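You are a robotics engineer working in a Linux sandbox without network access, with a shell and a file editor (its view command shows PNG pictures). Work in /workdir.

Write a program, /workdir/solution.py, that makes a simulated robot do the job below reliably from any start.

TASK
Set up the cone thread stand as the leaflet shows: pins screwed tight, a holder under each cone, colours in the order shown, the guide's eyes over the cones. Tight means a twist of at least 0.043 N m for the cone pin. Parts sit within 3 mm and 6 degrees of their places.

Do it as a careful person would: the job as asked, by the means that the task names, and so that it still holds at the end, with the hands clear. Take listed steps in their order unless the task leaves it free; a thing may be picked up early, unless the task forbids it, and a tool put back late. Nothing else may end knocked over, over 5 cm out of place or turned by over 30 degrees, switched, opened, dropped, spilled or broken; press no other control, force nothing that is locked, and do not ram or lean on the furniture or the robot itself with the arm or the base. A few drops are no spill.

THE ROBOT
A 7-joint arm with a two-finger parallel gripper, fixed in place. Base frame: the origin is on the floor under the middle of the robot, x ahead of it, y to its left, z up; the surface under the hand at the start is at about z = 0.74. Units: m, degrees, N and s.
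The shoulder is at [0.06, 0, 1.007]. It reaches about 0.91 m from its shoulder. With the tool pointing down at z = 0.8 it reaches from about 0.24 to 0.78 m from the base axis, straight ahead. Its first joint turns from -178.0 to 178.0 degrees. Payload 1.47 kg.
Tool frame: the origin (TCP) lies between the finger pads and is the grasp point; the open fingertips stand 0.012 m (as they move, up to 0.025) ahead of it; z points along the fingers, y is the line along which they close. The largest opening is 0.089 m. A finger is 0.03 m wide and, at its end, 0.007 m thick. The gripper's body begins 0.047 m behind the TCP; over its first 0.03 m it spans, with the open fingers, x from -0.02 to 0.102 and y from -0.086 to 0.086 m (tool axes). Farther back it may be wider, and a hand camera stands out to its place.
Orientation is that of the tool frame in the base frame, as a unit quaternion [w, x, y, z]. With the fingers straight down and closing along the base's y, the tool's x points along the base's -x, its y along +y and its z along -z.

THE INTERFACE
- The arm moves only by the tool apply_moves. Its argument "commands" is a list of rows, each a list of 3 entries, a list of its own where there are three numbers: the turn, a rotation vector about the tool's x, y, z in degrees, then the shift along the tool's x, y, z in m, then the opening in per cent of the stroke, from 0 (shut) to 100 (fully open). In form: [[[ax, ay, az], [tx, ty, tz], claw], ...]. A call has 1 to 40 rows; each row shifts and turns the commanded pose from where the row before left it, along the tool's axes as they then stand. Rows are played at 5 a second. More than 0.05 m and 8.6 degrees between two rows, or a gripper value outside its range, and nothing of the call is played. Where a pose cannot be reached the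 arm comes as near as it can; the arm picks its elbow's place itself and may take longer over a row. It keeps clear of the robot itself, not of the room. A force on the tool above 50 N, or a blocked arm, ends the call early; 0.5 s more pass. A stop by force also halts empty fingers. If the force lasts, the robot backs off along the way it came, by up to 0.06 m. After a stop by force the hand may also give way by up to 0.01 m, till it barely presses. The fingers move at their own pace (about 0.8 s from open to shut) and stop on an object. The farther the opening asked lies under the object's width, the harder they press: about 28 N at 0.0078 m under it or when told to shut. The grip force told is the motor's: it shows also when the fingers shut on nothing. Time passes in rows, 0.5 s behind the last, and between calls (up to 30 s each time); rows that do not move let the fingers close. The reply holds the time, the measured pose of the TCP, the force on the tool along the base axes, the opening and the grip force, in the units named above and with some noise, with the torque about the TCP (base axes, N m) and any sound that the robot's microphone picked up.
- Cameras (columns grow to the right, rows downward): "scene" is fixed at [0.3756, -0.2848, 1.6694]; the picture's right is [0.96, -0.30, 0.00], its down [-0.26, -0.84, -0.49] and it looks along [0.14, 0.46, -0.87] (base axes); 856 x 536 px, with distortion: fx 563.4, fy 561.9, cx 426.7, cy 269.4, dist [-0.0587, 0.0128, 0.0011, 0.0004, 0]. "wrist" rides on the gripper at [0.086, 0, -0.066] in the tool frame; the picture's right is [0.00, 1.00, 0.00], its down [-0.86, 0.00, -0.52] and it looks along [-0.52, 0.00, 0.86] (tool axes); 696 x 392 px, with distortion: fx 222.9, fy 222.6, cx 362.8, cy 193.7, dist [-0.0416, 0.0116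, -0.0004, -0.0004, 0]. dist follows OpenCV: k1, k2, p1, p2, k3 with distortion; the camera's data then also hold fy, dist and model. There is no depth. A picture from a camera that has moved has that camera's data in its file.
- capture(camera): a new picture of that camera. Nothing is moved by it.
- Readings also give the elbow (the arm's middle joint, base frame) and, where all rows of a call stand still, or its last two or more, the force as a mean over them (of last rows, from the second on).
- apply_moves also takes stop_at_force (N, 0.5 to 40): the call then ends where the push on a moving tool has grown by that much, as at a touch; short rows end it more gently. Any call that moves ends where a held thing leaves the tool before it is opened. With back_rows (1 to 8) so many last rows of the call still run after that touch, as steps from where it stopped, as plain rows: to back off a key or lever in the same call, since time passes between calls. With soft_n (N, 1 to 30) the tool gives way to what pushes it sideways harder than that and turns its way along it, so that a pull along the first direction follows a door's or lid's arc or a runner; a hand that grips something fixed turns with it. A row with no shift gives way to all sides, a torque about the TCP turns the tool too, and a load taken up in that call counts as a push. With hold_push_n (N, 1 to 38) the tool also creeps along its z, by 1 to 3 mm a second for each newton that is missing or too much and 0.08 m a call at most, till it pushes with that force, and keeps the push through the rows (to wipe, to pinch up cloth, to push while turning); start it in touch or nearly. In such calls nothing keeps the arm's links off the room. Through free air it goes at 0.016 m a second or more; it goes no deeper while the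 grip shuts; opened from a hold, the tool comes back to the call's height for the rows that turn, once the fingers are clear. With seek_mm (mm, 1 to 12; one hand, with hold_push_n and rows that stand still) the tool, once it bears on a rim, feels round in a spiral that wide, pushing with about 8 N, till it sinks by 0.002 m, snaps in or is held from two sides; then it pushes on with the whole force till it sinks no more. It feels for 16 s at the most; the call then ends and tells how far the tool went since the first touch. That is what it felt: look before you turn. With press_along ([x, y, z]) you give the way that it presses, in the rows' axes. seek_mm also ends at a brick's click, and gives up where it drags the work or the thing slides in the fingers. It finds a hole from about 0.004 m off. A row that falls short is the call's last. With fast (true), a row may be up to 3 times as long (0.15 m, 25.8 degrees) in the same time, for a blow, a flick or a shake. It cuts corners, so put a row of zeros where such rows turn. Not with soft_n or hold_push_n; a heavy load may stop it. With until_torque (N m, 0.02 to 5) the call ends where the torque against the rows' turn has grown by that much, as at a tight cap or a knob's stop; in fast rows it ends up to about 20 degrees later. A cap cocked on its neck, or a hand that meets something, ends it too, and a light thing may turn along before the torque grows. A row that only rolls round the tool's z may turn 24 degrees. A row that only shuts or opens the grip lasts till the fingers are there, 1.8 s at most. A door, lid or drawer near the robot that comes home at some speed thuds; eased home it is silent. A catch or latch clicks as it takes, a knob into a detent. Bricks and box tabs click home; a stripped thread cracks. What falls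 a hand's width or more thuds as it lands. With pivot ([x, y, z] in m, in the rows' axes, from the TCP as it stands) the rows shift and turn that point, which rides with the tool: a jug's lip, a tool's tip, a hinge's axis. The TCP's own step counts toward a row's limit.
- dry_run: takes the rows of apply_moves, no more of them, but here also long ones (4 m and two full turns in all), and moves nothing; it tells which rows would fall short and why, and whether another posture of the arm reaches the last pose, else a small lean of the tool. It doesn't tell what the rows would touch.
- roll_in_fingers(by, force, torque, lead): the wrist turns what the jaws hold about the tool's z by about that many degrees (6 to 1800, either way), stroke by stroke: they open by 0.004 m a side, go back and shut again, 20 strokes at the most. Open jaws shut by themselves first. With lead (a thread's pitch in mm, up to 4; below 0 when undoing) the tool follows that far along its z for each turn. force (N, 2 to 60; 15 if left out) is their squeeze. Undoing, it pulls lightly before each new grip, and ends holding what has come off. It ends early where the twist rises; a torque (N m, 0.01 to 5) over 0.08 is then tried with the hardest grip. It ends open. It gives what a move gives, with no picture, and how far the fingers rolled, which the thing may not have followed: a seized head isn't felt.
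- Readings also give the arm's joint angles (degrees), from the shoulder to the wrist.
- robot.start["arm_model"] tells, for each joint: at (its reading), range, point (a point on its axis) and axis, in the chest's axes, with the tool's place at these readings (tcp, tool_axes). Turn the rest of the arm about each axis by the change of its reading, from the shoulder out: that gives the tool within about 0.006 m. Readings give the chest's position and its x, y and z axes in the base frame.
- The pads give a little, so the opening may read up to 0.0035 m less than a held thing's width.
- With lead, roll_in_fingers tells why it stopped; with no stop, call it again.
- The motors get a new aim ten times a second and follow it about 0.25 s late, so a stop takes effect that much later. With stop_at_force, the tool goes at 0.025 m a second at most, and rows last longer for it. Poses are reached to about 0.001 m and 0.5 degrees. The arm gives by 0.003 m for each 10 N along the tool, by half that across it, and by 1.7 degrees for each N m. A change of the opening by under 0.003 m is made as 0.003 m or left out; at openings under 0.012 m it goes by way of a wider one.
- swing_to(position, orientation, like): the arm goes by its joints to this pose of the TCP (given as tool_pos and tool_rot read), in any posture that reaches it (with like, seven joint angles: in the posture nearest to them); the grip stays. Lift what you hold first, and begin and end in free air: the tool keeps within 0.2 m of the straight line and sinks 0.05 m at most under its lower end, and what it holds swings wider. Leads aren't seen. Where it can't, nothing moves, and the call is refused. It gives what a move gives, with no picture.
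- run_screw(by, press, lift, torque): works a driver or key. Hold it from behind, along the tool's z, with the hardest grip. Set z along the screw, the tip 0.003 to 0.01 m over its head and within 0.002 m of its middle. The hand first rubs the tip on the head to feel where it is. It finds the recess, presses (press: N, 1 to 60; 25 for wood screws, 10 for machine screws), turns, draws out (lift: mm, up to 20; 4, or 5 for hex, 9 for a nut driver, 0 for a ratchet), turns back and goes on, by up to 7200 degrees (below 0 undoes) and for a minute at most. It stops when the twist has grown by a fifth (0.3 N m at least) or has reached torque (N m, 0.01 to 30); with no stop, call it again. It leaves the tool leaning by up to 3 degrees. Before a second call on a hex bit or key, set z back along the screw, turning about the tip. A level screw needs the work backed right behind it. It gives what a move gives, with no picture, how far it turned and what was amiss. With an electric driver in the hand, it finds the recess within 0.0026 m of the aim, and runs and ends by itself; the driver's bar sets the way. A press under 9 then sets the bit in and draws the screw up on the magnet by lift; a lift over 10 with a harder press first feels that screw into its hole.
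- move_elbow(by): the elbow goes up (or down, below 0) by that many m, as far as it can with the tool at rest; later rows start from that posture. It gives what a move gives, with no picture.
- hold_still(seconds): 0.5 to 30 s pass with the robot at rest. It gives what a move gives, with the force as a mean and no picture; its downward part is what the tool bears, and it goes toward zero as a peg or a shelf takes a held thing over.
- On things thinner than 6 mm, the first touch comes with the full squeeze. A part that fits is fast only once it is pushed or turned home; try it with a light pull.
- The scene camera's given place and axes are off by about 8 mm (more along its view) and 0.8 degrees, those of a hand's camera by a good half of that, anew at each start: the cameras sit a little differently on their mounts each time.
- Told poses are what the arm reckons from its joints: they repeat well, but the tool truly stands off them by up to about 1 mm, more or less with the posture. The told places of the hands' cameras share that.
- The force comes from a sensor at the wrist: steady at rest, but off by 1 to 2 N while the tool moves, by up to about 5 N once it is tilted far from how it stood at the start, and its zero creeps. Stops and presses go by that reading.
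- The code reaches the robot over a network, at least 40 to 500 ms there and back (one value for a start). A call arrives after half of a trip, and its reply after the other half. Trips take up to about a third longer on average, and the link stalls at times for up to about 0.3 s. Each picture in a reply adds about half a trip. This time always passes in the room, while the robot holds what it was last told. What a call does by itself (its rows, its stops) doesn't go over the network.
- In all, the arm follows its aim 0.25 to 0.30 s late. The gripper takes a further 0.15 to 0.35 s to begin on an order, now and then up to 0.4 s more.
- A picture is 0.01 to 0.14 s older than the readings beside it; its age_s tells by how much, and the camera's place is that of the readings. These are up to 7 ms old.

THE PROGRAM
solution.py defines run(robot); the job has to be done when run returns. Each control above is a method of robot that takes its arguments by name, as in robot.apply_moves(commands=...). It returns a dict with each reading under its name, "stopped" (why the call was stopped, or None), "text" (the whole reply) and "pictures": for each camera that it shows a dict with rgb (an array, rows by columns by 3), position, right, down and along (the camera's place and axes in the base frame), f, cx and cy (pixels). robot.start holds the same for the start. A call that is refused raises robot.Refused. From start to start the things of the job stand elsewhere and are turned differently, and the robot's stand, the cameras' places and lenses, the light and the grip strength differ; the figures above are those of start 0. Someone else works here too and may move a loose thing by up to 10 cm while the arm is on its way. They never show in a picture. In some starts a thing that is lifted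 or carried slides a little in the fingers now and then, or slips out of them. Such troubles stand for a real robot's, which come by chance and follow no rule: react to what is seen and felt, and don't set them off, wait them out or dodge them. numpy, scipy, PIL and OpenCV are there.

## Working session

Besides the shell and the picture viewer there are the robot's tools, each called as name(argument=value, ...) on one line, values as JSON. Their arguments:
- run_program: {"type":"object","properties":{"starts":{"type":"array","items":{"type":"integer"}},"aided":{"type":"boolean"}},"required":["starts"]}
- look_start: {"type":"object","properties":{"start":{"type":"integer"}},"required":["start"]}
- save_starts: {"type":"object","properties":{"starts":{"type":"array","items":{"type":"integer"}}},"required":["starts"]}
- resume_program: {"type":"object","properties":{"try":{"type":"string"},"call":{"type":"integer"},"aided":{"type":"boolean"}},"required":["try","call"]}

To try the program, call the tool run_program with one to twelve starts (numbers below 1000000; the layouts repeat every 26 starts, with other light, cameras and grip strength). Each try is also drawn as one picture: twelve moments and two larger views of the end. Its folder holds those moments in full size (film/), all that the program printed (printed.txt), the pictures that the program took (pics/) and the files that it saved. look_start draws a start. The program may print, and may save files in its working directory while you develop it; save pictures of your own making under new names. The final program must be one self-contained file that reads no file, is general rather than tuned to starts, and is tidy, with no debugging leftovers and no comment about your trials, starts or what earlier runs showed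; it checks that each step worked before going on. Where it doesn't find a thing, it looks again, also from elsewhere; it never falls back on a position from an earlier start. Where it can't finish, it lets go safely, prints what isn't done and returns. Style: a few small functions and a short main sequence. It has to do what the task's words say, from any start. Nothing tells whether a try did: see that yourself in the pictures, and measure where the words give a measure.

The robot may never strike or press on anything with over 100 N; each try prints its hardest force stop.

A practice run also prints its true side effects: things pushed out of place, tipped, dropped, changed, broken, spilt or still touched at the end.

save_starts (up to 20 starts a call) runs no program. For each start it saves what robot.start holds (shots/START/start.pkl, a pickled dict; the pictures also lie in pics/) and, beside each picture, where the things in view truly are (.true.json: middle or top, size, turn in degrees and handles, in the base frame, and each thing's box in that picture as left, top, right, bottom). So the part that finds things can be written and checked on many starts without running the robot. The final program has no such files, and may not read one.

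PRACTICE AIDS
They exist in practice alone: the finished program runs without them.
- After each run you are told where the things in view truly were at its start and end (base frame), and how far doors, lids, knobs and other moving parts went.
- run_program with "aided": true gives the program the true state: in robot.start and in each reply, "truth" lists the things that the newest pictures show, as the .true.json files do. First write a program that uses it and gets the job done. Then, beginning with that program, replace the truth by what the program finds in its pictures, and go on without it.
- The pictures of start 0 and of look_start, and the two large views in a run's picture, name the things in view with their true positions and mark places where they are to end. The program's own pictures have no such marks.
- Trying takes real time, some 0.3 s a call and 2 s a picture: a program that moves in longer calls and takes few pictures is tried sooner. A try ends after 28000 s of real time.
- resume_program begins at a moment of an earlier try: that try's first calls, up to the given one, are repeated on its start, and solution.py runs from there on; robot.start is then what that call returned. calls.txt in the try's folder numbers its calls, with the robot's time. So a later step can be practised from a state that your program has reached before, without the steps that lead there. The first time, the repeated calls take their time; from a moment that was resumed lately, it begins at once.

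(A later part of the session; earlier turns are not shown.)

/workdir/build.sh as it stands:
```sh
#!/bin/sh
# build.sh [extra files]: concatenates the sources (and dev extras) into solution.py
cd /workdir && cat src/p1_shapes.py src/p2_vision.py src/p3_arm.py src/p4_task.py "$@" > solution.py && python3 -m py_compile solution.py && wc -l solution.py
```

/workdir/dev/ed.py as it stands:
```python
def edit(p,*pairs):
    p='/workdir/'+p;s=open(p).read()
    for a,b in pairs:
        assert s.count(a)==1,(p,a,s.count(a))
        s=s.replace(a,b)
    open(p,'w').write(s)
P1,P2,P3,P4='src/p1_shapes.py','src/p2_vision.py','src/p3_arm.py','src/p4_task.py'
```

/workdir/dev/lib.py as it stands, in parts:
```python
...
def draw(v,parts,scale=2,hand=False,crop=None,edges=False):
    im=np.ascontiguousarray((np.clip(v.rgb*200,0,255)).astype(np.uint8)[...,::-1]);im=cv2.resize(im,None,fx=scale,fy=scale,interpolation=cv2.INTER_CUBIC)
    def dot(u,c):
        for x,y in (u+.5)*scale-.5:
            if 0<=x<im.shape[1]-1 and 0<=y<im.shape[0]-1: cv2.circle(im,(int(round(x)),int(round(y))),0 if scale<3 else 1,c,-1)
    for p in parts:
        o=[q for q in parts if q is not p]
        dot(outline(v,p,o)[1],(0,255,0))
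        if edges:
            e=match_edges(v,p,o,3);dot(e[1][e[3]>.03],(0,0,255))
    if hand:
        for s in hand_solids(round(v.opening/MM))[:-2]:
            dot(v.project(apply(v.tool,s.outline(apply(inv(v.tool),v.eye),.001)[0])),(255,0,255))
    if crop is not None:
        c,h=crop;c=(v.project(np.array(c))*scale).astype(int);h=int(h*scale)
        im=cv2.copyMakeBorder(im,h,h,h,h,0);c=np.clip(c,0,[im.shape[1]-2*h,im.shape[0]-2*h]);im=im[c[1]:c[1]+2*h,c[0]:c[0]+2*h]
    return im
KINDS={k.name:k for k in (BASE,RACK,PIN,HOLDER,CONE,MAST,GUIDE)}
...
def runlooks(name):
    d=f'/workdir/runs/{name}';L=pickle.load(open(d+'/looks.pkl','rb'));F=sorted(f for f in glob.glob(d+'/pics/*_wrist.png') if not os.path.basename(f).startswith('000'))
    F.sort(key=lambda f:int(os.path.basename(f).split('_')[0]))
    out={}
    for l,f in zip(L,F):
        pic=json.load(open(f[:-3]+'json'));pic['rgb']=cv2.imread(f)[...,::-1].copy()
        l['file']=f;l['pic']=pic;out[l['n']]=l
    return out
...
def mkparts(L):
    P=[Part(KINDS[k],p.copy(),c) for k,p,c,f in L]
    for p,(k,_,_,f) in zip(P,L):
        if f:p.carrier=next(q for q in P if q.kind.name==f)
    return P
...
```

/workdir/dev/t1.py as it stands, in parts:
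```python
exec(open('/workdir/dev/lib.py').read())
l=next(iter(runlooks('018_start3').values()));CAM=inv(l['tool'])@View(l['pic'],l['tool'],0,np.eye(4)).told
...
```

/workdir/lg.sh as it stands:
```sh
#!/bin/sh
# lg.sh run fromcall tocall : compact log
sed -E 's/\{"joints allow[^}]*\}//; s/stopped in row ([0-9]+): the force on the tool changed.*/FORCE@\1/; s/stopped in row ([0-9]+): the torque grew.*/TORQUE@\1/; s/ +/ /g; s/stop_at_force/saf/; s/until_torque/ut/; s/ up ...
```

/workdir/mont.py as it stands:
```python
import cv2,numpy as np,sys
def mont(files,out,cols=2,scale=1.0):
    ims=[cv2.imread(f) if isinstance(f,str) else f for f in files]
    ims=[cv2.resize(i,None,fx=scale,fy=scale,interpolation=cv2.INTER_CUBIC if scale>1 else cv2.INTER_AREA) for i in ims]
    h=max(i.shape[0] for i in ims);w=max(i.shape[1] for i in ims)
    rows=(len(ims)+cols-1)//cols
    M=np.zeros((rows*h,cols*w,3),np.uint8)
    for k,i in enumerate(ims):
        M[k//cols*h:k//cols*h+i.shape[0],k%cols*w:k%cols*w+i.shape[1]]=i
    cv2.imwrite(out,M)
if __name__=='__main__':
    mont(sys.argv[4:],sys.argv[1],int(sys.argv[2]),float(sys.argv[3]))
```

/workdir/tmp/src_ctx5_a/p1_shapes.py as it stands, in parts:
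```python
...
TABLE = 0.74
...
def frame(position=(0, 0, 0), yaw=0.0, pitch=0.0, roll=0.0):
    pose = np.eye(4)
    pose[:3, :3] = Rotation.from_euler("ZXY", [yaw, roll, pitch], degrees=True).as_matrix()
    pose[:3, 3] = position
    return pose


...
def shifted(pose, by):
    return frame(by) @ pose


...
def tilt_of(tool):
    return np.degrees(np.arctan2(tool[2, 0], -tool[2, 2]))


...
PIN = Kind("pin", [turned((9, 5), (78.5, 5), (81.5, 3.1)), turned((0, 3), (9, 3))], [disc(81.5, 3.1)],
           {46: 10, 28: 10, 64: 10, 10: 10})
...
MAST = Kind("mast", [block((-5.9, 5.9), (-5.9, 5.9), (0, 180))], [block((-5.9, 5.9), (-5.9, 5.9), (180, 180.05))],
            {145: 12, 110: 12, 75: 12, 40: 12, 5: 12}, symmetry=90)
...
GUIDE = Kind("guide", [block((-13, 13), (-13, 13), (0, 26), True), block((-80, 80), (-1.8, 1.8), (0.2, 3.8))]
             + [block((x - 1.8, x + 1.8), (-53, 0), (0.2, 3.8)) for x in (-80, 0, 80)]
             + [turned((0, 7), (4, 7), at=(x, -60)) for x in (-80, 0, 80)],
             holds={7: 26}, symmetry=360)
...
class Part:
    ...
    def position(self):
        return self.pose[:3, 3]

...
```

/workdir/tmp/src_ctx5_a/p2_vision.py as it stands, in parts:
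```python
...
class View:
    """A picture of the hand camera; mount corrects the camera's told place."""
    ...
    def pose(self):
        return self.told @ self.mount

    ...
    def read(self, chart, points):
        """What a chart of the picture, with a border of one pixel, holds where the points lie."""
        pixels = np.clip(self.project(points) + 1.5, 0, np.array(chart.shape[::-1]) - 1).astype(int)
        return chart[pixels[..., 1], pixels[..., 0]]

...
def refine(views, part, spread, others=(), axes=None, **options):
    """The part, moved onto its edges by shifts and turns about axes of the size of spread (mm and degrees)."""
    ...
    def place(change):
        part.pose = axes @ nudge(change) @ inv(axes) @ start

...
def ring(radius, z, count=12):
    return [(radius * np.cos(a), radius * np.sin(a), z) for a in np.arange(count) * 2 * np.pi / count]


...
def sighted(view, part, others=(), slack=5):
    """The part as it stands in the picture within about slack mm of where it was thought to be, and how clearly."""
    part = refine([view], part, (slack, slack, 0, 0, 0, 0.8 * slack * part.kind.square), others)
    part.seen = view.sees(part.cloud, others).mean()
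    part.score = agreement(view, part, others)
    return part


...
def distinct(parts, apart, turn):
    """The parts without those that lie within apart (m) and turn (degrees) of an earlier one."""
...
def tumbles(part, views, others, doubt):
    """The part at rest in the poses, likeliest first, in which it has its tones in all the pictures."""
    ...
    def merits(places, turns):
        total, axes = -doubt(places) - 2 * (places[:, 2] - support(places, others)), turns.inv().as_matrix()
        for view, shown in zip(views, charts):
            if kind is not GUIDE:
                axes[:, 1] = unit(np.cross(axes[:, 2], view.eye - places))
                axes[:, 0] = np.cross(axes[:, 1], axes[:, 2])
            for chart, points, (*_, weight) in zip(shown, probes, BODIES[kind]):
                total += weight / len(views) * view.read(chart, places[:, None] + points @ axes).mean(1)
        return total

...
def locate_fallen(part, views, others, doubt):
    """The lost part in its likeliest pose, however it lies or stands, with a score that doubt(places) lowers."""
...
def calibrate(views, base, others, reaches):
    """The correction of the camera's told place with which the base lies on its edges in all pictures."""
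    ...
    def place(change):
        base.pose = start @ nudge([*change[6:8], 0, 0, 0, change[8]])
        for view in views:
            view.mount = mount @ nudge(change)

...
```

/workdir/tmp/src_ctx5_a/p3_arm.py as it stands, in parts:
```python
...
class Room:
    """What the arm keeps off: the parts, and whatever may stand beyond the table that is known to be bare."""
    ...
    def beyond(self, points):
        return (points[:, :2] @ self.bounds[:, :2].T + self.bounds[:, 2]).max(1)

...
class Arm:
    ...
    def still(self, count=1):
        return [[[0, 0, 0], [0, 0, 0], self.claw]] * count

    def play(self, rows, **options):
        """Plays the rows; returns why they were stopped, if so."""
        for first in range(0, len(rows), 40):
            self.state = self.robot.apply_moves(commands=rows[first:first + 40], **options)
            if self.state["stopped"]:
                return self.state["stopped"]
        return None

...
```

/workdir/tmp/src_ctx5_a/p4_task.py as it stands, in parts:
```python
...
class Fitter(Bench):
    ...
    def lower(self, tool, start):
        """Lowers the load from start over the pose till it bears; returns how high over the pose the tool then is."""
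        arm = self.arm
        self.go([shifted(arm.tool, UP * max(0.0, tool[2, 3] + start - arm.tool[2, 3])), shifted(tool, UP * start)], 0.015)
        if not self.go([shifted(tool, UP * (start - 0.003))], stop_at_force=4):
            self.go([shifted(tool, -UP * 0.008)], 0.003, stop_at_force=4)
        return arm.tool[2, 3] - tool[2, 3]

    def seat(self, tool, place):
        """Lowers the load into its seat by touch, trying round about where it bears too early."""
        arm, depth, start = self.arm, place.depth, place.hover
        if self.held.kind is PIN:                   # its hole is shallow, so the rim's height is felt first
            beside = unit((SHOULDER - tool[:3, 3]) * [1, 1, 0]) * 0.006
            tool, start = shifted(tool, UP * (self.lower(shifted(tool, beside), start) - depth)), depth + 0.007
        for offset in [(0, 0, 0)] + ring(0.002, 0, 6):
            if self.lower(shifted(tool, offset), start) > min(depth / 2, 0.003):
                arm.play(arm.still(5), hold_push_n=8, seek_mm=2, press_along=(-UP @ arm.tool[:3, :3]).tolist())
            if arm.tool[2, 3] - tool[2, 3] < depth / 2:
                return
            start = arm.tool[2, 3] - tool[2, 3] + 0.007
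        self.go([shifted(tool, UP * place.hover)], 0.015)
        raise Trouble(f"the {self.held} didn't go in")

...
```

```bash
cd /workdir && cat > dev/c6.py <<'E'
exec(open('/workdir/dev/lib.py').read())
np.set_printoptions(precision=1,suppress=True,linewidth=200)
def show(m): return f'{m[:3,3]*1e3} rot {np.degrees(cv2.Rodrigues(m[:3,:3])[0].ravel())*10}'
for name in sys.argv[1:]:
    L=runlooks(name);N=sorted(L);m0=L[N[9]]['mount'];print(name,len(N),'survey',show(m0))
    def items(ns):
        out=[]
        for n in ns:
            l=L[n];v=View(l['pic'],l['tool'],l['opening'],m0);P=mkparts(l['parts'])
            if n in N[:9]: P=mkparts(L[N[9]]['parts']);lost=L[N[9]]['lost']
            else: lost=l['lost']
            O=[p for p,x in zip(P[1:],lost[1:]) if not x]
            if l['load']:O.append(Part(KINDS[l['load'][0]],l['tool']@l['load'][1]))
            out.append((v,O))
        return out
    base0=mkparts(L[N[9]]['parts'])[0]
    def cal(ns):
        I=items(ns);base=replace(base0);start=base.pose;views=[v for v,_ in I];om={id(v):O for v,O in I}
        _me=globals()['match_edges']
        globals()['match_edges']=lambda view,part,others,reach:_me(view,part,om[id(view)],reach)
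        m=calibrate(views,base,[],(4,3,2,2));globals()['match_edges']=_me
        sp=[]
        for v,O in I:
            s=sighted(v,base,O);sp.append(norm(s.position-base.position)*1e3)
        return m,base,np.array(sp)
    def loads(m):
        out=[]
        for n in N:
            l=L[n]
            if l['load'] and l['load'][0] in('holder','cone','mast','guide') and abs(tilt_of(l['tool']))<20:
                v=View(l['pic'],l['tool'],l['opening'],m);p=Part(KINDS[l['load'][0]],l['tool']@l['load'][1])
                r=refine([v],p,(2,2,0,0,0,0),[],l['tool']@frame(),reaches=(5,4,3,2,2));out.append((inv(l['tool'])@r.pose)[1,3]*1e3)
        return np.array(out)
    firsthold=next(n for n in N if L[n]['load'] and L[n]['load'][0]=='holder')
    low=[n for n in N[9:] if L[n]['tool'][2,3]<TABLE+.2 and norm(L[n]['tool'][:2,3]-base0.position[:2])<.2]
    for tag,ns in (('survey',N[:9]),('+pins',N[:9]+[n for n in low if n<firsthold]),('+all',N[:9]+low)):
        m,b,sp=cal(ns);print(tag,len(ns),show(m),'base',b.position*1e3,'\n   spread',sp,'\n   load y',loads(m),flush=True)
E
export OMP_NUM_THREADS=1; (python3 dev/c6.py 026_start6 > tmp/o1.txt 2>&1 & python3 dev/c6.py 023_start0 > tmp/o2.txt 2>&1; wait); cat tmp/o1.txt tmp/o2.txt
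```

```text
026_start6 155 survey [ 5.9  1.  -1.6] rot [ 0.5 -0.7  1.6]
survey 9 [ 5.9  1.  -1.6] rot [ 0.5 -0.7  1.6] base [262.3 447.9 740. ] 
   spread [0.4 0.3 0.2 0.7 0.  0.1 0.1 0.1 0.1] 
   load y [1.8 1.6 1.7 1.4 1.5 1.  2.4 0.6]
+pins 21 [ 5.5  0.4 -1.2] rot [ 0.  -0.2  1.2] base [262.6 447.9 740. ] 
   spread [0.6 0.2 0.6 1.5 0.  0.1 0.5 0.5 0.4 0.3 0.3 1.8 0.4 0.2 0.3 0.8 0.4 1.3 0.1 2.2 1.5] 
   load y [1.5 1.3 1.4 1.2 1.1 0.8 2.  0.3]
+all 43 [ 5.   0.3 -1.3] rot [-0.2  0.6  1.4] base [262.8 447.8 740. ] 
   spread [0.6 0.2 0.6 2.  0.  0.2 0.7 0.7 0.5 0.4 0.4 1.6 0.3 0.1 0.2 0.7 0.6 1.5 0.2 2.6 1.9 0.2 0.3 0.3 0.4 0.4 0.3 2.9 0.2 0.3 0.1 2.9 2.2 0.5 0.2 0.1 0.1 0.1 0.2 0.8 2.8 0.5 6.2] 
   load y [ 1.2  0.9  1.1  0.9  0.7  0.5  1.2 -0.1]
023_start0 57 survey [-3.4 -2.5  4.9] rot [-2.5 -7.1  2.7]
survey 9 [-3.4 -2.5  4.9] rot [-2.5 -7.1  2.7] base [615.5 155.3 740. ] 
   spread [0.3 0.1 0.3 0.3 0.4 0.2 0.4 0.1 0.1] 
   load y [0.4 1.2 0.7 1.  0.7 0.3 1. ]
+pins 17 [-3.9 -2.6  5.3] rot [-2.3 -6.7  3. ] base [615.7 155.5 740. ] 
   spread [0.8 0.5 0.5 0.2 1.3 0.5 0.3 0.4 0.4 0.  0.3 0.4 0.3 0.1 0.1 0.2 1.3] 
   load y [-0.   0.8  0.3  0.6  0.4  0.3  0.7]
+all 33 [-3.7 -2.6  5.2] rot [-2.4 -7.   3. ] base [615.8 155.6 740. ] 
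   spread [1.3 0.8 0.7 0.3 1.  0.6 0.2 0.6 0.6 0.2 0.2 0.2 0.2 0.2 0.1 0.2 1.3 0.1 0.1 4.5 5.2 0.3 0.2 0.5 0.2 0.1 0.1 0.3 1.2 0.1 0.3 0.2 0.2] 
   load y [0.1 0.9 0.4 0.7 0.5 0.4 0.7]
```

```bash
cd /workdir && ./lg.sh 026_start6 909 934 200 | cut -c1-200; ./lg.sh 023_start0 0 1000 200 | grep -n 'fit guide' ; ./lg.sh 023_start0 0 1000 200 | sed -n '/fit guide/,$p' | grep -v review | cut -c1-170 | head -50
```

```text
2074.6 #910 . 18 [238.1 480.3 989.5] h38.6 t0.1 F [ 0.3 0.1 -0.3] M0.000 w25.9 g23 J56,7,15,105,-2,68,32 e8 
2081.5 #911 check_load
2081.5 #911 -> load moved [0. 0. 0.] lean 0.3 y0.0 [0.12, 0.36, 0.44, 0.3, 0.42, 0.0, 0.36, 0.2, 0.0, 0.18] [([0.255, 0.459, 0.97], [0.956, 0.983], 0)] est mid [237.3 479.8 969.9]
2081.5 #911 confirm base[262.9 447.6 740. ] y39.0
2081.5 #911 -> base[262.7 447.7 740. ] y39.1 0.66
2081.5 #911 -> [236.8 479.5 918. ] h-140.9 t180.0 cpu3.0
2081.5 #911 seat [237.5 480.1 950.6] h39.1 t0.1 place[236.8 479.5 918. ]
2081.5 #911 lower [237.5 480.1 950.6] h39.1 t0.1 0.038
2081.5 #912 . 4 [238.5 479.9 988.2] h39.2 t-0.1 F [0.5 0.5 0. ] M0.010 w25.9 g24 J56,8,15,104,-2,68,32 e9 
2084.7 #913 . 3 {'saf': 4} [237.3 479.8 985.8] h39.3 t0.1 F [ 0.7 0.4 -0.4] M0.020 w25.9 g24 J56,7,15,105,-2,67,32 e8 
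2086.2 #914 . 17 {'saf': 4} [237.4 480.4 970.6] h39.3 t0.1 F [0.8 0.3 0.7] M0.010 w25.9 g24 J56,8,15,107,-2,65,32 e9 FORCE@8
2088.7 #914 -> 20.0
2088.7 #915 . 5 {'seek_mm': 2} [237. 478.8 970.4] h38.1 t0.5 F [0.2 0.5 7.3] M0.000 w25.9 g24 J54,8,16,108,-2,64,33 e10 {'the tool went since the first touch': [-0.0007, -0.0021, -0.0001]}
2106.1 #915 lower [239.5 480.1 950.6] h39.1 t0.1 0.027
2106.1 #916 . 4 [240.1 479.1 972.1] h40.1 t-0.3 F [-0.1 0.2 -0.5] M0.010 w25.9 g24 J54,8,16,106,-2,66,31 e10 
2107.8 #917 . 3 {'saf': 4} [239.2 480.1 974.5] h39.2 t0.2 F [ 0.4 -0.3 -0.2] M0.010 w25.9 g24 J54,8,16,106,-3,66,32 e10 
2109.4 #918 . 13 {'saf': 4} [239.2 480.4 970.5] h39.2 t0.1 F [-0.1 -0.2 0.7] M0.010 w25.9 g23 J54,8,16,107,-3,65,33 e10 FORCE@4
2111.0 #918 -> 19.9
2111.0 #919 . 5 {'seek_mm': 2} [239.1 479.5 970.2] h38.3 t0.3 F [0.4 0.8 8.1] M0.000 w25.9 g24 J53,8,17,107,-3,65,33 e11 {'the tool went since the first touch': [-0.0007, -0.0014, -0.0001]}
2128.5 #919 lower [238.5 481.8 950.6] h39.1 t0.1 0.027
2128.5 #920 . 4 [237.7 479.9 972. ] h40.0 t-0.0 F [ 0.5 -0.2 -0.5] M0.010 w25.9 g24 J53,8,18,106,-3,66,32 e11 
2130.2 #921 . 3 {'saf': 4} [238.2 482. 974.1] h39.0 t0.2 F [ 0.6 0.4 -0.3] M0.010 w25.9 g24 J53,8,18,106,-3,66,33 e11 
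2131.7 #922 . 13 {'saf': 4} [238.7 482.9 970.2] h39.0 t0.1 F [0.4 0.1 0.3] M0.010 w25.9 g24 J53,9,18,106,-3,65,33 e12 FORCE@4
2133.4 #922 -> 19.6
2133.4 #923 . 5 {'seek_mm': 2} [239.6 481.9 970.6] h38.4 t0.1 F [-0.1 0.3 8.1] M0.000 w25.9 g24 J52,9,18,107,-3,65,33 e12 {'the tool went since the first touch': [0.0004, -0.0013, -0.0001]}
2150.9 #923 lower [236.5 481.8 950.6] h39.1 t0.1 0.027
2150.9 #924 . 4 [235.4 480.7 972.1] h39.7 t-0.1 F [ 0.5 0.2 -0.3] M0.010 w25.9 g24 J52,8,19,106,-3,66,32 e12 
2152.6 #925 . 3 {'saf': 4} [236.3 481.7 974. ] h39.3 t0.4 F [ 0.7 0.4 -0.3] M0.020 w25.9 g23 J52,8,19,106,-3,66,33 e12 
2154.2 #926 . 13 {'saf': 4} [236.7 481.6 970.3] h39.2 t0.4 F [0.4 0.3 0.5] M0.010 w25.9 g24 J52,8,19,107,-3,65,33 e12 FORCE@4
2155.9 #926 -> 19.7
2155.9 #927 . 5 {'seek_mm': 2} [235.5 482.5 970.4] h38.5 t0.4 F [ 0.1 -0.5 8.2] M0.010 w25.9 g24 J52,9,20,107,-3,65,34 e13 {'the tool went since the first touch': [-0.0018, 0.0002, 0.0]}
2173.4 #927 lower [235.5 480.1 950.6] h39.1 t0.1 0.027
2173.4 #928 . 4 [234.2 479.6 972.1] h39.6 t-0.3 F [ 0.1 0.2 -0.4] M0.010 w25.9 g24 J51,8,20,107,-3,66,32 e12 
2175.1 #929 . 3 {'saf': 4} [236.1 480. 974.1] h39.2 t0.3 F [ 0. 0.4 -0.7] M0.010 w25.9 g24 J51,8,20,107,-3,66,33 e12 
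2176.6 #930 . 13 {'saf': 4} [236.1 480.1 950.3] h39.2 t0.3 F [0.2 0.1 0.7] M0.010 w25.9 g24 J51,9,20,109,-4,62,33 e14 FORCE@11
2179.6 #930 -> -0.3
2179.6 #930 let_go
2179.6 #931 . 1 [236. 479.9 950.3] h39.2 t0.3 F [0. 0.4 0.1] M0.020 w54.3 g0 J51,9,20,109,-4,62,33 e13 
2181.3 #932 . 4 [ 235.8 479.7 1005.4] h39.2 t-0.0 F [0.4 0.1 0. ] M0.010 w54.3 g0 J51,7,20,103,-3,71,33 e11 
2183.0 #932 sits guide[236.8 479.5 918. ] y39.1 LOST
2183.0 #933 -> True 0.62 guide[236.9 478.6 918.9] y39.0 up1 LOST
2183.0 #933 withdraw
2183.0 #934 . 4 [ 235.6 480.1 1054.8] h39.2 t-0.0 F [0.6 0. 0. ] M0.010 w54.3 g0 J51,7,20,95,-2,79,32 e10 
690: 824.5 #395 fit guide (0, 41)
 824.5 #395 fit guide (0, 41)
 824.5 #395 next_leg guide[609.6 550.2 740. ] y-80.8 place[657.6 156.5 918. ]
 824.5 #395 -> ['grip(turn90 t30 o54 s0 c3.5)', 'place[657.6 156.5 918. ]'] cpu0.1
 824.5 #395 take guide[609.6 550.2 740. ] y-80.8 grip(turn90 t30 o54 s0 c3.5)
 824.5 #395 reach_round guide[609.6 550.2 740. ] y-80.8 grip(turn90 t30 o54 s0 c3.5)
 824.5 #396 . 25 [602.3 549.2 831.2] h9.2 t29.9 F [-0.4 0.8 0.4] M-0.080 w54.0 g0 J3 -15 J7 52 
 837.9 #397 -> [] cpu0.5
 837.9 #397 confirm guide[609.6 550.2 740. ] y-80.8
 837.9 #397 -> guide[608.7 549.7 740. ] y-80.9 0.5
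 837.9 #398 . 3 [600.6 548.7 826.8] h9.2 t30.1 F [-0.5 1.4 0.6] M-0.120 w54.0 g0 J3 -15 J7 52 
 839.8 #399 . 4 {'saf': 8} [601.6 548.1 776.1] h8.7 t30.0 F [-0.2 1.2 0.4] M-0.100 w54.0 g0 J3 -15 J7 54 
 842.9 #400 confirm guide[608.7 549.7 740. ] y-80.9 2
 842.9 #400 -> guide[609.3 549.5 740. ] y-81.3 0.53
 842.9 #401 . 1 [601.6 548.1 776.2] h8.7 t30.0 F [-0.4 1.3 0.2] M-0.110 w25.9 g28 J3 -15 J7 54 
 844.6 #402 . 5 [601.1 548. 806.2] h8.7 t30.0 F [-0.4 1.2 0.5] M-0.110 w25.9 g28 J3 -15 J7 53 
 846.2 #402 set_down place[657.6 156.5 918. ]
 846.2 #402 aim place[657.6 156.5 918. ]
 846.2 #403 . 26 [650.5 156.6 991.9] h1.8 t30.3 F [-0.1 1.4 0.6] M-0.120 w25.9 g28 J3 -29 J7 20 
 854.9 #404 check_load
 854.9 #404 -> load moved [ 0.1 -1.5 0. ] lean 0.4 y1.5 [0.61, 0.56, 0.57, 0.4, 0.6, 0.54, 0.61, 0.56, 0.53, 0.59] [([0.633, 0.156, 0.969], [0.955, 0.982], 0)] est mid [6
 854.9 #404 confirm base[616.6 155.4 740. ] y-88.4
 854.9 #404 -> base[616. 155.4 740. ] y-88.8 0.57
 854.9 #404 -> [657. 156.2 918. ] h91.2 t180.0 cpu3.7
 854.9 #404 seat [649.2 157.5 954.2] h1.2 t30.0 place[657. 156.2 918. ]
 854.9 #404 lower [649.2 157.5 954.2] h1.2 t30.0 0.038
 854.9 #405 . 4 [650. 157.4 992.7] h0.9 t29.8 F [-0.3 1.2 0.2] M-0.100 w25.9 g28 J3 -29 J7 21 
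 857.4 #406 . 3 {'saf': 4} [648.8 157.6 989.7] h1.4 t29.9 F [-0.4 0.9 0.2] M-0.080 w25.9 g28 J3 -29 J7 20 
 858.6 #407 . 17 {'saf': 4} [649.7 158.4 954.2] h1.3 t30.0 F [-0.5 1.3 1.2] M-0.120 w25.9 g28 J3 -28 J7 20 FORCE@15
 862.2 #407 -> -0.0
 862.2 #407 let_go
 862.2 #408 . 1 [649.6 158.5 954.2] h1.3 t30.0 F [-0.2 1.2 0.4] M-0.100 w54.0 g0 J3 -28 J7 20 
 863.6 #409 . 4 [ 649.1 158.5 1008.9] h1.3 t30.0 F [-0.2 1.2 0.3] M-0.100 w54.0 g0 J3 -28 J7 21 
 865.1 #409 sits guide[657. 156.2 918. ] y-88.8 LOST
 865.1 #410 -> False 0.45 guide[653.8 156.4 913. ] y-88.3 up1 LOST
 865.1 #410 search guide[657. 156.2 918. ] y-88.8 LOST
 865.1 #410 scan guide[657. 156.2 918. ] y-88.8 LOST [657. 156.2 931. ]
 865.1 #411 . 21 [657.6 155.8 985.4] h-120.5 t0.1 F [ 0.3 0.7 -0.2] M-0.010 w88.7 g0 J3 -40 J7 123 
 870.9 #412 . move_ 0 {'by': 0.1} [657.7 155.7 985.4] h-120.7 t0.1 F [0.3 0.4 0. ] M-0.010 w88.7 g0 J3 -30 J7 126 {'out of reach, approached as far as the arm can': 'row 
 871.9 #414 . 16 [656.7 156.6 985.4] h-30.2 t0.2 F [0.2 1. 0.1] M-0.020 w88.7 g0 J3 -14 J7 41 
 876.0 #416 . 16 [656.6 156.3 985.4] h59.6 t-0.3 F [ 0.2 0.5 -0.2] M-0.010 w88.7 g0 J3 0 J7 -45 
 880.1 #418 . 16 [657.2 156.1 984.8] h149.9 t-0.1 F [0.1 0.5 0.2] M-0.010 w88.7 g0 J3 15 J7 -131 
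 884.2 #419 -> [] cpu3.1
 884.2 #419 -> guide[656.9 156.6 918.9] y-88.9 LOST score 0.57 mid [656.9 156.6 931.9] [([0.631, 0.157, 0.93], 1)] cpu6.2
 884.2 #419 -> guide[657. 156.2 918. ] y-88.8 base
 884.2 #419 withdraw
 884.2 #420 . 4 [ 657. 156.2 1040.8] h149.9 t-0.1 F [0.2 0.7 0.2] M-0.020 w88.7 g0 J3 16 J7 -131 
```

```bash
cd /workdir && cat > dev/f1.py <<'E'
exec(open('/workdir/dev/lib.py').read())
np.set_printoptions(precision=1,suppress=True,linewidth=200)
name,n=sys.argv[1],int(sys.argv[2]);kind=KINDS[sys.argv[3]]
L=runlooks(name);N=[m for m in sorted(L) if m<=n][-4:];l=L[N[-1]]
V=[View(L[m]['pic'],L[m]['tool'],L[m]['opening'],L[m]['mount']) for m in N]
P=mkparts(l['parts']);part=next(p for p,x in zip(P,l['lost']) if x and p.kind is kind);O=[p for p,x in zip(P,l['lost']) if not x]
room=Room(O,l['bare']);spot=part.middle
doubt=lambda places:(6*room.beyond(places)).clip(0,0.5)+norm((places-spot)[:,:2],axis=1)
if __name__=='__main__':
    R=tumbles(part,V,O,doubt)
    for r in distinct(R,.02,180)[:4]:print('rough',r.middle*1e3,r.pose[:3,2],round(r.score,2))
    t=time.time();f=locate_fallen(part,V,O,doubt);print(f.middle*1e3,f.pose[:3,2],f.score,time.time()-t)
    T=[t for t in l['truth'] or [] if kind.name in t['name'].split()[-1]];print(T)
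    cv2.imwrite('/workdir/tmp/v.png',np.hstack([draw(v,[f],2,crop=(f.middle,100)) for v in V]))
E
python3 dev/f1.py 026_start6 710 mast
```

```text
rough [284.3 563.2 830.3] [-0.1 -0.1  1. ] 0.77
rough [218.4 559.  755.3] [ 0.7  0.7 -0.1] 0.72
[280.3 576.  831.3] [0. 0. 1.] 0.3409992447543428 1.3948512077331543
[{'name': 'square mast', 'centre': [0.282, 0.563, 0.83], 'size': [0.012, 0.012, 0.18], 'yaw': -48.0, 'tilt': 0, 'foot_top_z': [0.74, 0.92]}]
```

View /workdir/tmp/v.png

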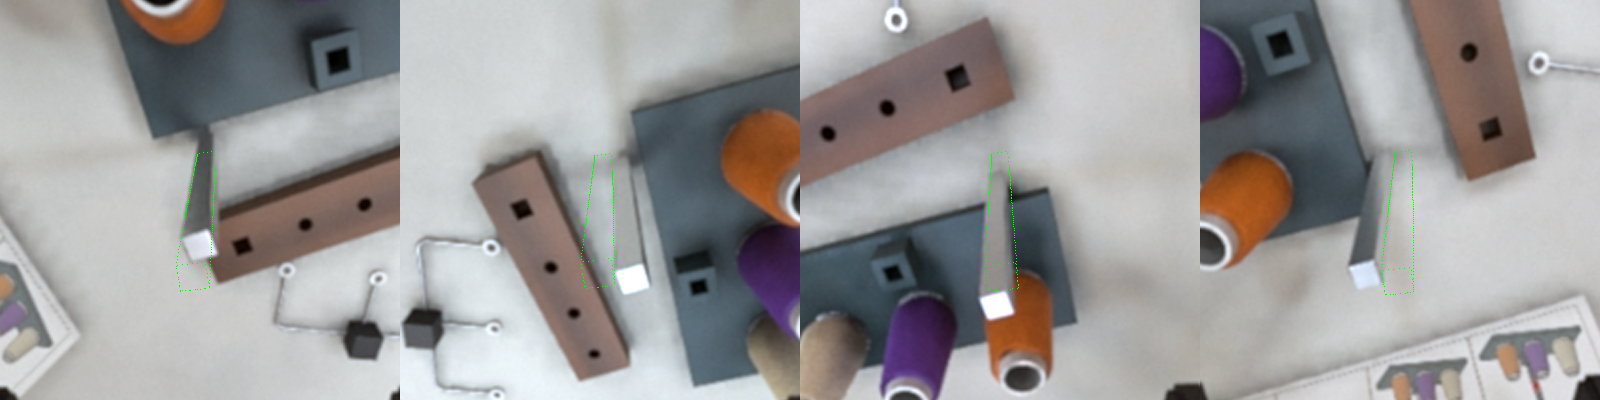

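```bash
cd /workdir && cat > tmp/e.py <<'E'
exec(open('/workdir/dev/ed.py').read())
edit(P2,("""        for view, shown in zip(views, charts):
            if kind is not GUIDE:""","""        total += 0.5 * (kind is MAST) * axes[:, 2, 2] ** 4     # it shows less of its tones where it stands
        for view, shown in zip(views, charts):
            if kind is not GUIDE:"""))
edit(P4,("""        arm, depth, start = self.arm, place.depth, place.hover
        if self.held.kind is PIN: ""","""        arm, kind, depth, start = self.arm, self.held.kind, place.depth, place.hover
        if kind is PIN:           """),
("""        for offset in [(0, 0, 0)] + ring(0.002, 0, 6):
            if self.lower(shifted(tool, offset), start) > min(depth / 2, 0.003):
                arm.play(arm.still(5), hold_push_n=8,""","""        sways = kind is GUIDE                       # the mast would follow a sliding guide
        for offset in [(0, 0, 0)] + ring(0.0018, 0, 6) + ring(0.0034, 0, 12) * sways:
            if self.lower(shifted(tool, offset), start) > min(depth / 2, 0.003) and not sways:
                arm.play(arm.still(5), hold_push_n=8,"""))
E
python3 tmp/e.py; export OMP_NUM_THREADS=1; for n in 710 722 735 747; do python3 dev/f1.py 026_start6 $n mast | head -4 | grep -v name; done; cat t2.sh
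```

```text
rough [284.6 562.6 830.2] [-0.1 -0.1  1. ] 1.25
[283.5 562.8 830.8] [0. 0. 1.] 0.728018801354026 1.6590754985809326
rough [286.7 564.3 830.2] [ 0.1  0.  -1. ] 1.26
[283.3 562.9 829.3] [0. 0. 1.] 0.7073455928354692 1.6389567852020264
rough [279.9 565.2 830.1] [ 0.  -0.1  1. ] 0.99
[273.4 570.6 832.1] [0. 0. 1.] 0.5571989923982399 1.2448089122772217
rough [285.3 563.1 830.1] [-0.1 -0.1  1. ] 1.25
[283.8 562.7 830.9] [0. 0. 1.] 0.7170740333600725 1.6776068210601807
export OMP_NUM_THREADS=1; (OUT=tmp/a.png python3 dev/t2.py pin mast guide > tmp/o1.txt 2>&1 &  OUT=tmp/b.png python3 dev/t2.py holder cone  > tmp/o2.txt 2>&1; wait); cat tmp/o1.txt tmp/o2.txt | sed 's/\. / /g; s/  */ /g'
```

```bash
cd /workdir && export OMP_NUM_THREADS=1; OUT=tmp/a.png python3 dev/t2.py mast 2>&1 | sed 's/\. / /g; s/  */ /g' | cut -c1-170; ./build.sh dev/hook.py; cat > sm.sh <<'E'
#!/bin/sh
# sm.sh run : only the notable lines of a log
/workdir/lg.sh $1 0 9999 260 | awk '/ fit /{printf "\n%s %s %s%s:",$1,$2,$4,$5} /!!|untangle|put_aside| search /{printf "\n    %s\n",substr($0,1,170)} /-> \[.grip/{printf " %s",$4 $5 $6 $7 $8 $9} /-> -?[0-9.]+$/{printf " L%s",$4} /seek_mm/{printf "s"} /-> (True|False)/{printf " %s%s",$4,$5}' | sed "s/\['grip//g; s/',//g"; echo
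E
chmod +x sm.sh; ./sm.sh 023_start0
```

```text
BAD 11.0 mast 99 fallen | 0.28 [-2 6 7.] 98 y42 2s
ok 12.3 mast 0 fallen | 0.70 [-0 -1 0.] 180 y125 1s
ok 14.3 mast 90 fallen | 0.86 [-1 -0 -1.] 90 y2 2s
ok 16.6 mast 90 fallen | 0.80 [-1 -2 0.] 90 y-89 2s
ok 17.1 mast 90 fallen | 0.77 [-1 0 -1.] 90 y-163 2s
ok 8.4 mast 0 fallen | 0.74 [-0 -0 1.] 180 y-96 2s
1530 solution.py

37.1 #21 pin(-80,: (turn15t0o38s0c1.6)'place[595. L3.0 L0.0 (turn148t0o38s0.0cinf)'280.000']
224.8 #108 pin(0,: (turn30t0o38s0c1.8)'place[597.1 L3.0 L0.1 (turn95t0o38s0.0cinf)'280.000']
393.2 #194 pin(80,: (turn45t15o38s0c3.2)'place[598.6 L3.0 L0.0 (turn132t0o38s0.0cinf)'280.000']
563.3 #280 holder(-80,: (turn30t15o67s0c2.3)'place[595.4 L0.1 True0.65
598.1 #295 holder(0,: (turn15t15o67s0c2.9)'place[597.1 L69.0s True0.75
632.8 #311 holder(80,: (turn45t0o67s0c3.1)'place[598.5 L69.3s True0.7
669.8 #327 cone(-80,: (turn15t0o74s0c1.3)'place[595.6 L1.4 True0.87
700.6 #342 cone(0,: (turn0t0o74s0c1.4)'place[597.2 L1.3 True0.89
731.4 #357 cone(80,: (turn345t0o74s0c1.4)'place[598.6 L1.3 True0.9
762.9 #372 mast(0,: (turn0t15o40s0c1.8)'place[657.2 L28.0s False0.94
     807.1 #387 search mast[657.6 156.5 758. ] y1.6 LOST

824.5 #395 guide(0,: (turn90t30o54s0c3.5)'place[657.6 L-0.0 False0.45
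     865.1 #410 search guide[657. 156.2 918. ] y-88.8 LOST
```

run_program(starts=[3,9,21,8])

```text
start 3: the program ran to its end; ended at 1159 s after 533 calls; force stops 0; side effects: none; picture: runs/027_start3/film.png
truly, at the start (base frame, m): cone stand base middle [0.572, 0.304, 0.764], turned -93.0 degrees; cone holder middle [0.541, 0.099, 0.757], turned 13.0 degrees; thread cone middle [0.721, 0.287, 0.79], turned 11.0 degrees; cone holder middle [0.426, 0.152, 0.757], turned -119.0 degrees; thread cone middle [0.426, 0.363, 0.79], turned 50.0 degrees; cone holder middle [0.718, 0.026, 0.757], turned -129.0 degrees; thread cone middle [0.565, 0.013, 0.79], turned -71.0 degrees; square mast middle [0.65, 0.475, 0.834], turned -90.0 degrees; thread guide middle [0.62, 0.652, 0.753], turned 176.0 degrees; cone pin middle [0.51, 0.475, 0.784], turned -90.0 degrees; cone pin middle [0.555, 0.475, 0.784], turned -90.0 degrees; cone pin middle [0.6, 0.475, 0.784], turned -90.0 degrees; plain roller middle [0.56, -0.11, 0.758], turned -90.0 degrees; leader roller middle [0.568, -0.166, 0.758], turned -90.0 degrees; leader roller middle [0.568, -0.222, 0.758], turned -90.0 degrees; plain roller middle [0.56, -0.278, 0.758], turned -90.0 degrees
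truly, at the end (base frame, m): cone stand base middle [0.572, 0.304, 0.764], turned -93.0 degrees; cone holder middle [0.549, 0.225, 0.775], turned 65.0 degrees; thread cone middle [0.558, 0.386, 0.812], turned 24.0 degrees; cone holder middle [0.553, 0.305, 0.775], turned -82.0 degrees; thread cone middle [0.554, 0.305, 0.812], turned 46.0 degrees; cone holder middle [0.557, 0.385, 0.775], turned -101.0 degrees; thread cone middle [0.55, 0.225, 0.812], turned -14.0 degrees; square mast middle [0.613, 0.302, 0.848], turned -93.0 degrees; thread guide middle [0.586, 0.303, 0.93], turned -93.0 degrees; cone pin middle [0.553, 0.305, 0.79], turned 71.0 degrees; cone pin middle [0.549, 0.225, 0.79], turned -137.0 degrees; cone stand leaflet middle [0.89, 0.363, 0.873], turned -95.0 degrees
truly, parts that move: pink mailer right inner wall turns from 90 (shut) to 0 (open) degrees: 0 at the start, 0 to 0 on the way, 0 at the end; pink mailer right lid wing turns from 90 (shut) to 0 (open) degrees: 0 at the start, 0 to 0 on the way, 0 at the end
Trying again, as the fingers missed the pin.
Trying again, as the fingers missed the pin.
cpu 124 troubles [(157, 'the fingers missed the pin'), (157, 'search pin'), (177, 'the fingers missed the pin'), (177, 'search pin')]

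start 9: the program ran to its end; ended at 1428 s after 753 calls; force stops 0; side effects: none; picture: runs/027_start9/film.png
truly, at the start (base frame, m): cone stand base middle [0.596, 0.384, 0.764], turned 179.0 degrees; cone holder middle [0.402, 0.219, 0.757], turned 165.0 degrees; thread cone middle [0.509, 0.218, 0.79], turned 32.0 degrees; cone holder middle [0.649, 0.044, 0.757], turned 72.0 degrees; thread cone middle [0.367, 0.324, 0.79], turned 36.0 degrees; cone holder middle [0.617, 0.259, 0.757], turned 76.0 degrees; thread cone middle [0.437, 0.113, 0.79], turned -67.0 degrees; square mast middle [0.6, 0.475, 0.834], turned -90.0 degrees; thread guide middle [0.513, 0.645, 0.753], turned 107.0 degrees; cone pin middle [0.46, 0.475, 0.784], turned -90.0 degrees; cone pin middle [0.505, 0.475, 0.784], turned -90.0 degrees; cone pin middle [0.55, 0.475, 0.784], turned -90.0 degrees; plain roller middle [0.51, -0.11, 0.758], turned -90.0 degrees; leader roller middle [0.518, -0.166, 0.758], turned -90.0 degrees; leader roller middle [0.518, -0.222, 0.758], turned -90.0 degrees; plain roller middle [0.51, -0.278, 0.758], turned -90.0 degrees
truly, at the end (base frame, m): cone stand base middle [0.597, 0.384, 0.764], turned 179.0 degrees; cone holder middle [0.517, 0.404, 0.775], turned 121.0 degrees; thread cone middle [0.677, 0.402, 0.812], turned 89.0 degrees; cone holder middle [0.676, 0.402, 0.775], turned 83.0 degrees; thread cone middle [0.597, 0.403, 0.812], turned 34.0 degrees; cone holder middle [0.597, 0.403, 0.775], turned 120.0 degrees; thread cone middle [0.518, 0.404, 0.812], turned -82.0 degrees; square mast middle [0.596, 0.343, 0.848], turned -91.0 degrees; thread guide middle [0.596, 0.37, 0.93], turned 179.0 degrees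; cone pin middle [0.677, 0.402, 0.79], turned -16.0 degrees; cone pin middle [0.517, 0.404, 0.79], turned -131.0 degrees; cone stand leaflet middle [0.874, 0.29, 0.873], turned -90.0 degrees
truly, parts that move: pink mailer right inner wall turns from 90 (shut) to 0 (open) degrees: 0 at the start, 0 to 0 on the way, 0 at the end
Trying again, as the cream cone or its neighbour has been moved.
cpu 80 troubles [(667, 'the cream cone or its neighbour has been moved')]

start 21: the program ran to its end; ended at 1049 s after 517 calls; force stops 0; side effects: none; picture: runs/027_start21/film.png
truly, at the start (base frame, m): cone stand base middle [0.628, 0.31, 0.764], turned 5.0 degrees; cone holder middle [0.433, 0.271, 0.757], turned 7.0 degrees; thread cone middle [0.683, 0.048, 0.79], turned -98.0 degrees; cone holder middle [0.558, -0.018, 0.757], turned 167.0 degrees; thread cone middle [0.489, 0.177, 0.79], turned -20.0 degrees; cone holder middle [0.688, 0.182, 0.757], turned -166.0 degrees; thread cone middle [0.47, 0.013, 0.79], turned 106.0 degrees; square mast middle [0.65, 0.475, 0.834], turned -90.0 degrees; thread guide middle [0.663, 0.607, 0.753], turned 179.0 degrees; cone pin middle [0.51, 0.475, 0.784], turned -90.0 degrees; cone pin middle [0.555, 0.475, 0.784], turned -90.0 degrees; cone pin middle [0.6, 0.475, 0.784], turned -90.0 degrees
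truly, at the end (base frame, m): cone stand base middle [0.628, 0.31, 0.764], turned 5.0 degrees; cone holder middle [0.63, 0.292, 0.775], turned -18.0 degrees; thread cone middle [0.551, 0.285, 0.812], turned -63.0 degrees; cone holder middle [0.709, 0.298, 0.775], turned 59.0 degrees; thread cone middle [0.631, 0.291, 0.812], turned -16.0 degrees; cone holder middle [0.55, 0.284, 0.775], turned -148.0 degrees; thread cone middle [0.709, 0.298, 0.812], turned 80.0 degrees; square mast middle [0.624, 0.351, 0.848], turned -85.0 degrees; thread guide middle [0.627, 0.325, 0.931], turned 5.0 degrees; cone stand leaflet middle [0.921, 0.296, 0.873], turned -89.0 degrees
truly, parts that move: pink mailer right inner wall turns from 90 (shut) to 0 (open) degrees: 0 at the start, 0 to 0 on the way, 0 at the end
cpu 111 troubles [(338, 'search holder'), (387, 'search holder'), (487, 'search guide')]

start 8: the program ran to its end; ended at 945 s after 459 calls; force stops 0; side effects: none; picture: runs/027_start8/film.png
truly, at the start (base frame, m): cone stand base middle [0.562, 0.254, 0.764], turned -147.0 degrees; cone holder middle [0.559, 0.056, 0.757], turned 145.0 degrees; thread cone middle [0.695, -0.015, 0.79], turned -105.0 degrees; cone holder middle [0.459, 0.047, 0.757], turned 118.0 degrees; thread cone middle [0.389, 0.472, 0.79], turned 132.0 degrees; cone holder middle [0.356, 0.162, 0.757], turned 92.0 degrees; thread cone middle [0.675, 0.078, 0.79], turned -102.0 degrees; square mast middle [0.6, 0.475, 0.834], turned -90.0 degrees; thread guide middle [0.649, 0.622, 0.753], turned -165.0 degrees; cone pin middle [0.46, 0.475, 0.784], turned -90.0 degrees; cone pin middle [0.505, 0.475, 0.784], turned -90.0 degrees; cone pin middle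 [0.55, 0.475, 0.784], turned -90.0 degrees
truly, at the end (base frame, m): cone stand base middle [0.562, 0.255, 0.764], turned -147.0 degrees; cone holder middle [0.619, 0.313, 0.775], turned -139.0 degrees; thread cone middle [0.618, 0.314, 0.812], turned -43.0 degrees; cone holder middle [0.552, 0.27, 0.775], turned 80.0 degrees; thread cone middle [0.553, 0.271, 0.812], turned 105.0 degrees; cone holder middle [0.484, 0.228, 0.775], turned 95.0 degrees; thread cone middle [0.485, 0.229, 0.812], turned -70.0 degrees; square mast middle [0.584, 0.22, 0.848], turned -57.0 degrees; thread guide middle [0.569, 0.242, 0.93], turned -147.0 degrees; cone pin middle [0.619, 0.314, 0.79], turned -72.0 degrees; cone pin middle [0.552, 0.271, 0.79], turned -88.0 degrees; cone pin middle [0.484, 0.228, 0.79], turned -72.0 degrees; cone stand leaflet middle [0.879, 0.325, 0.873], turned -89.0 degrees; plain roller middle [0.51, -0.11, 0.758], turned -90.0 degrees
cpu 83 troubles []
```

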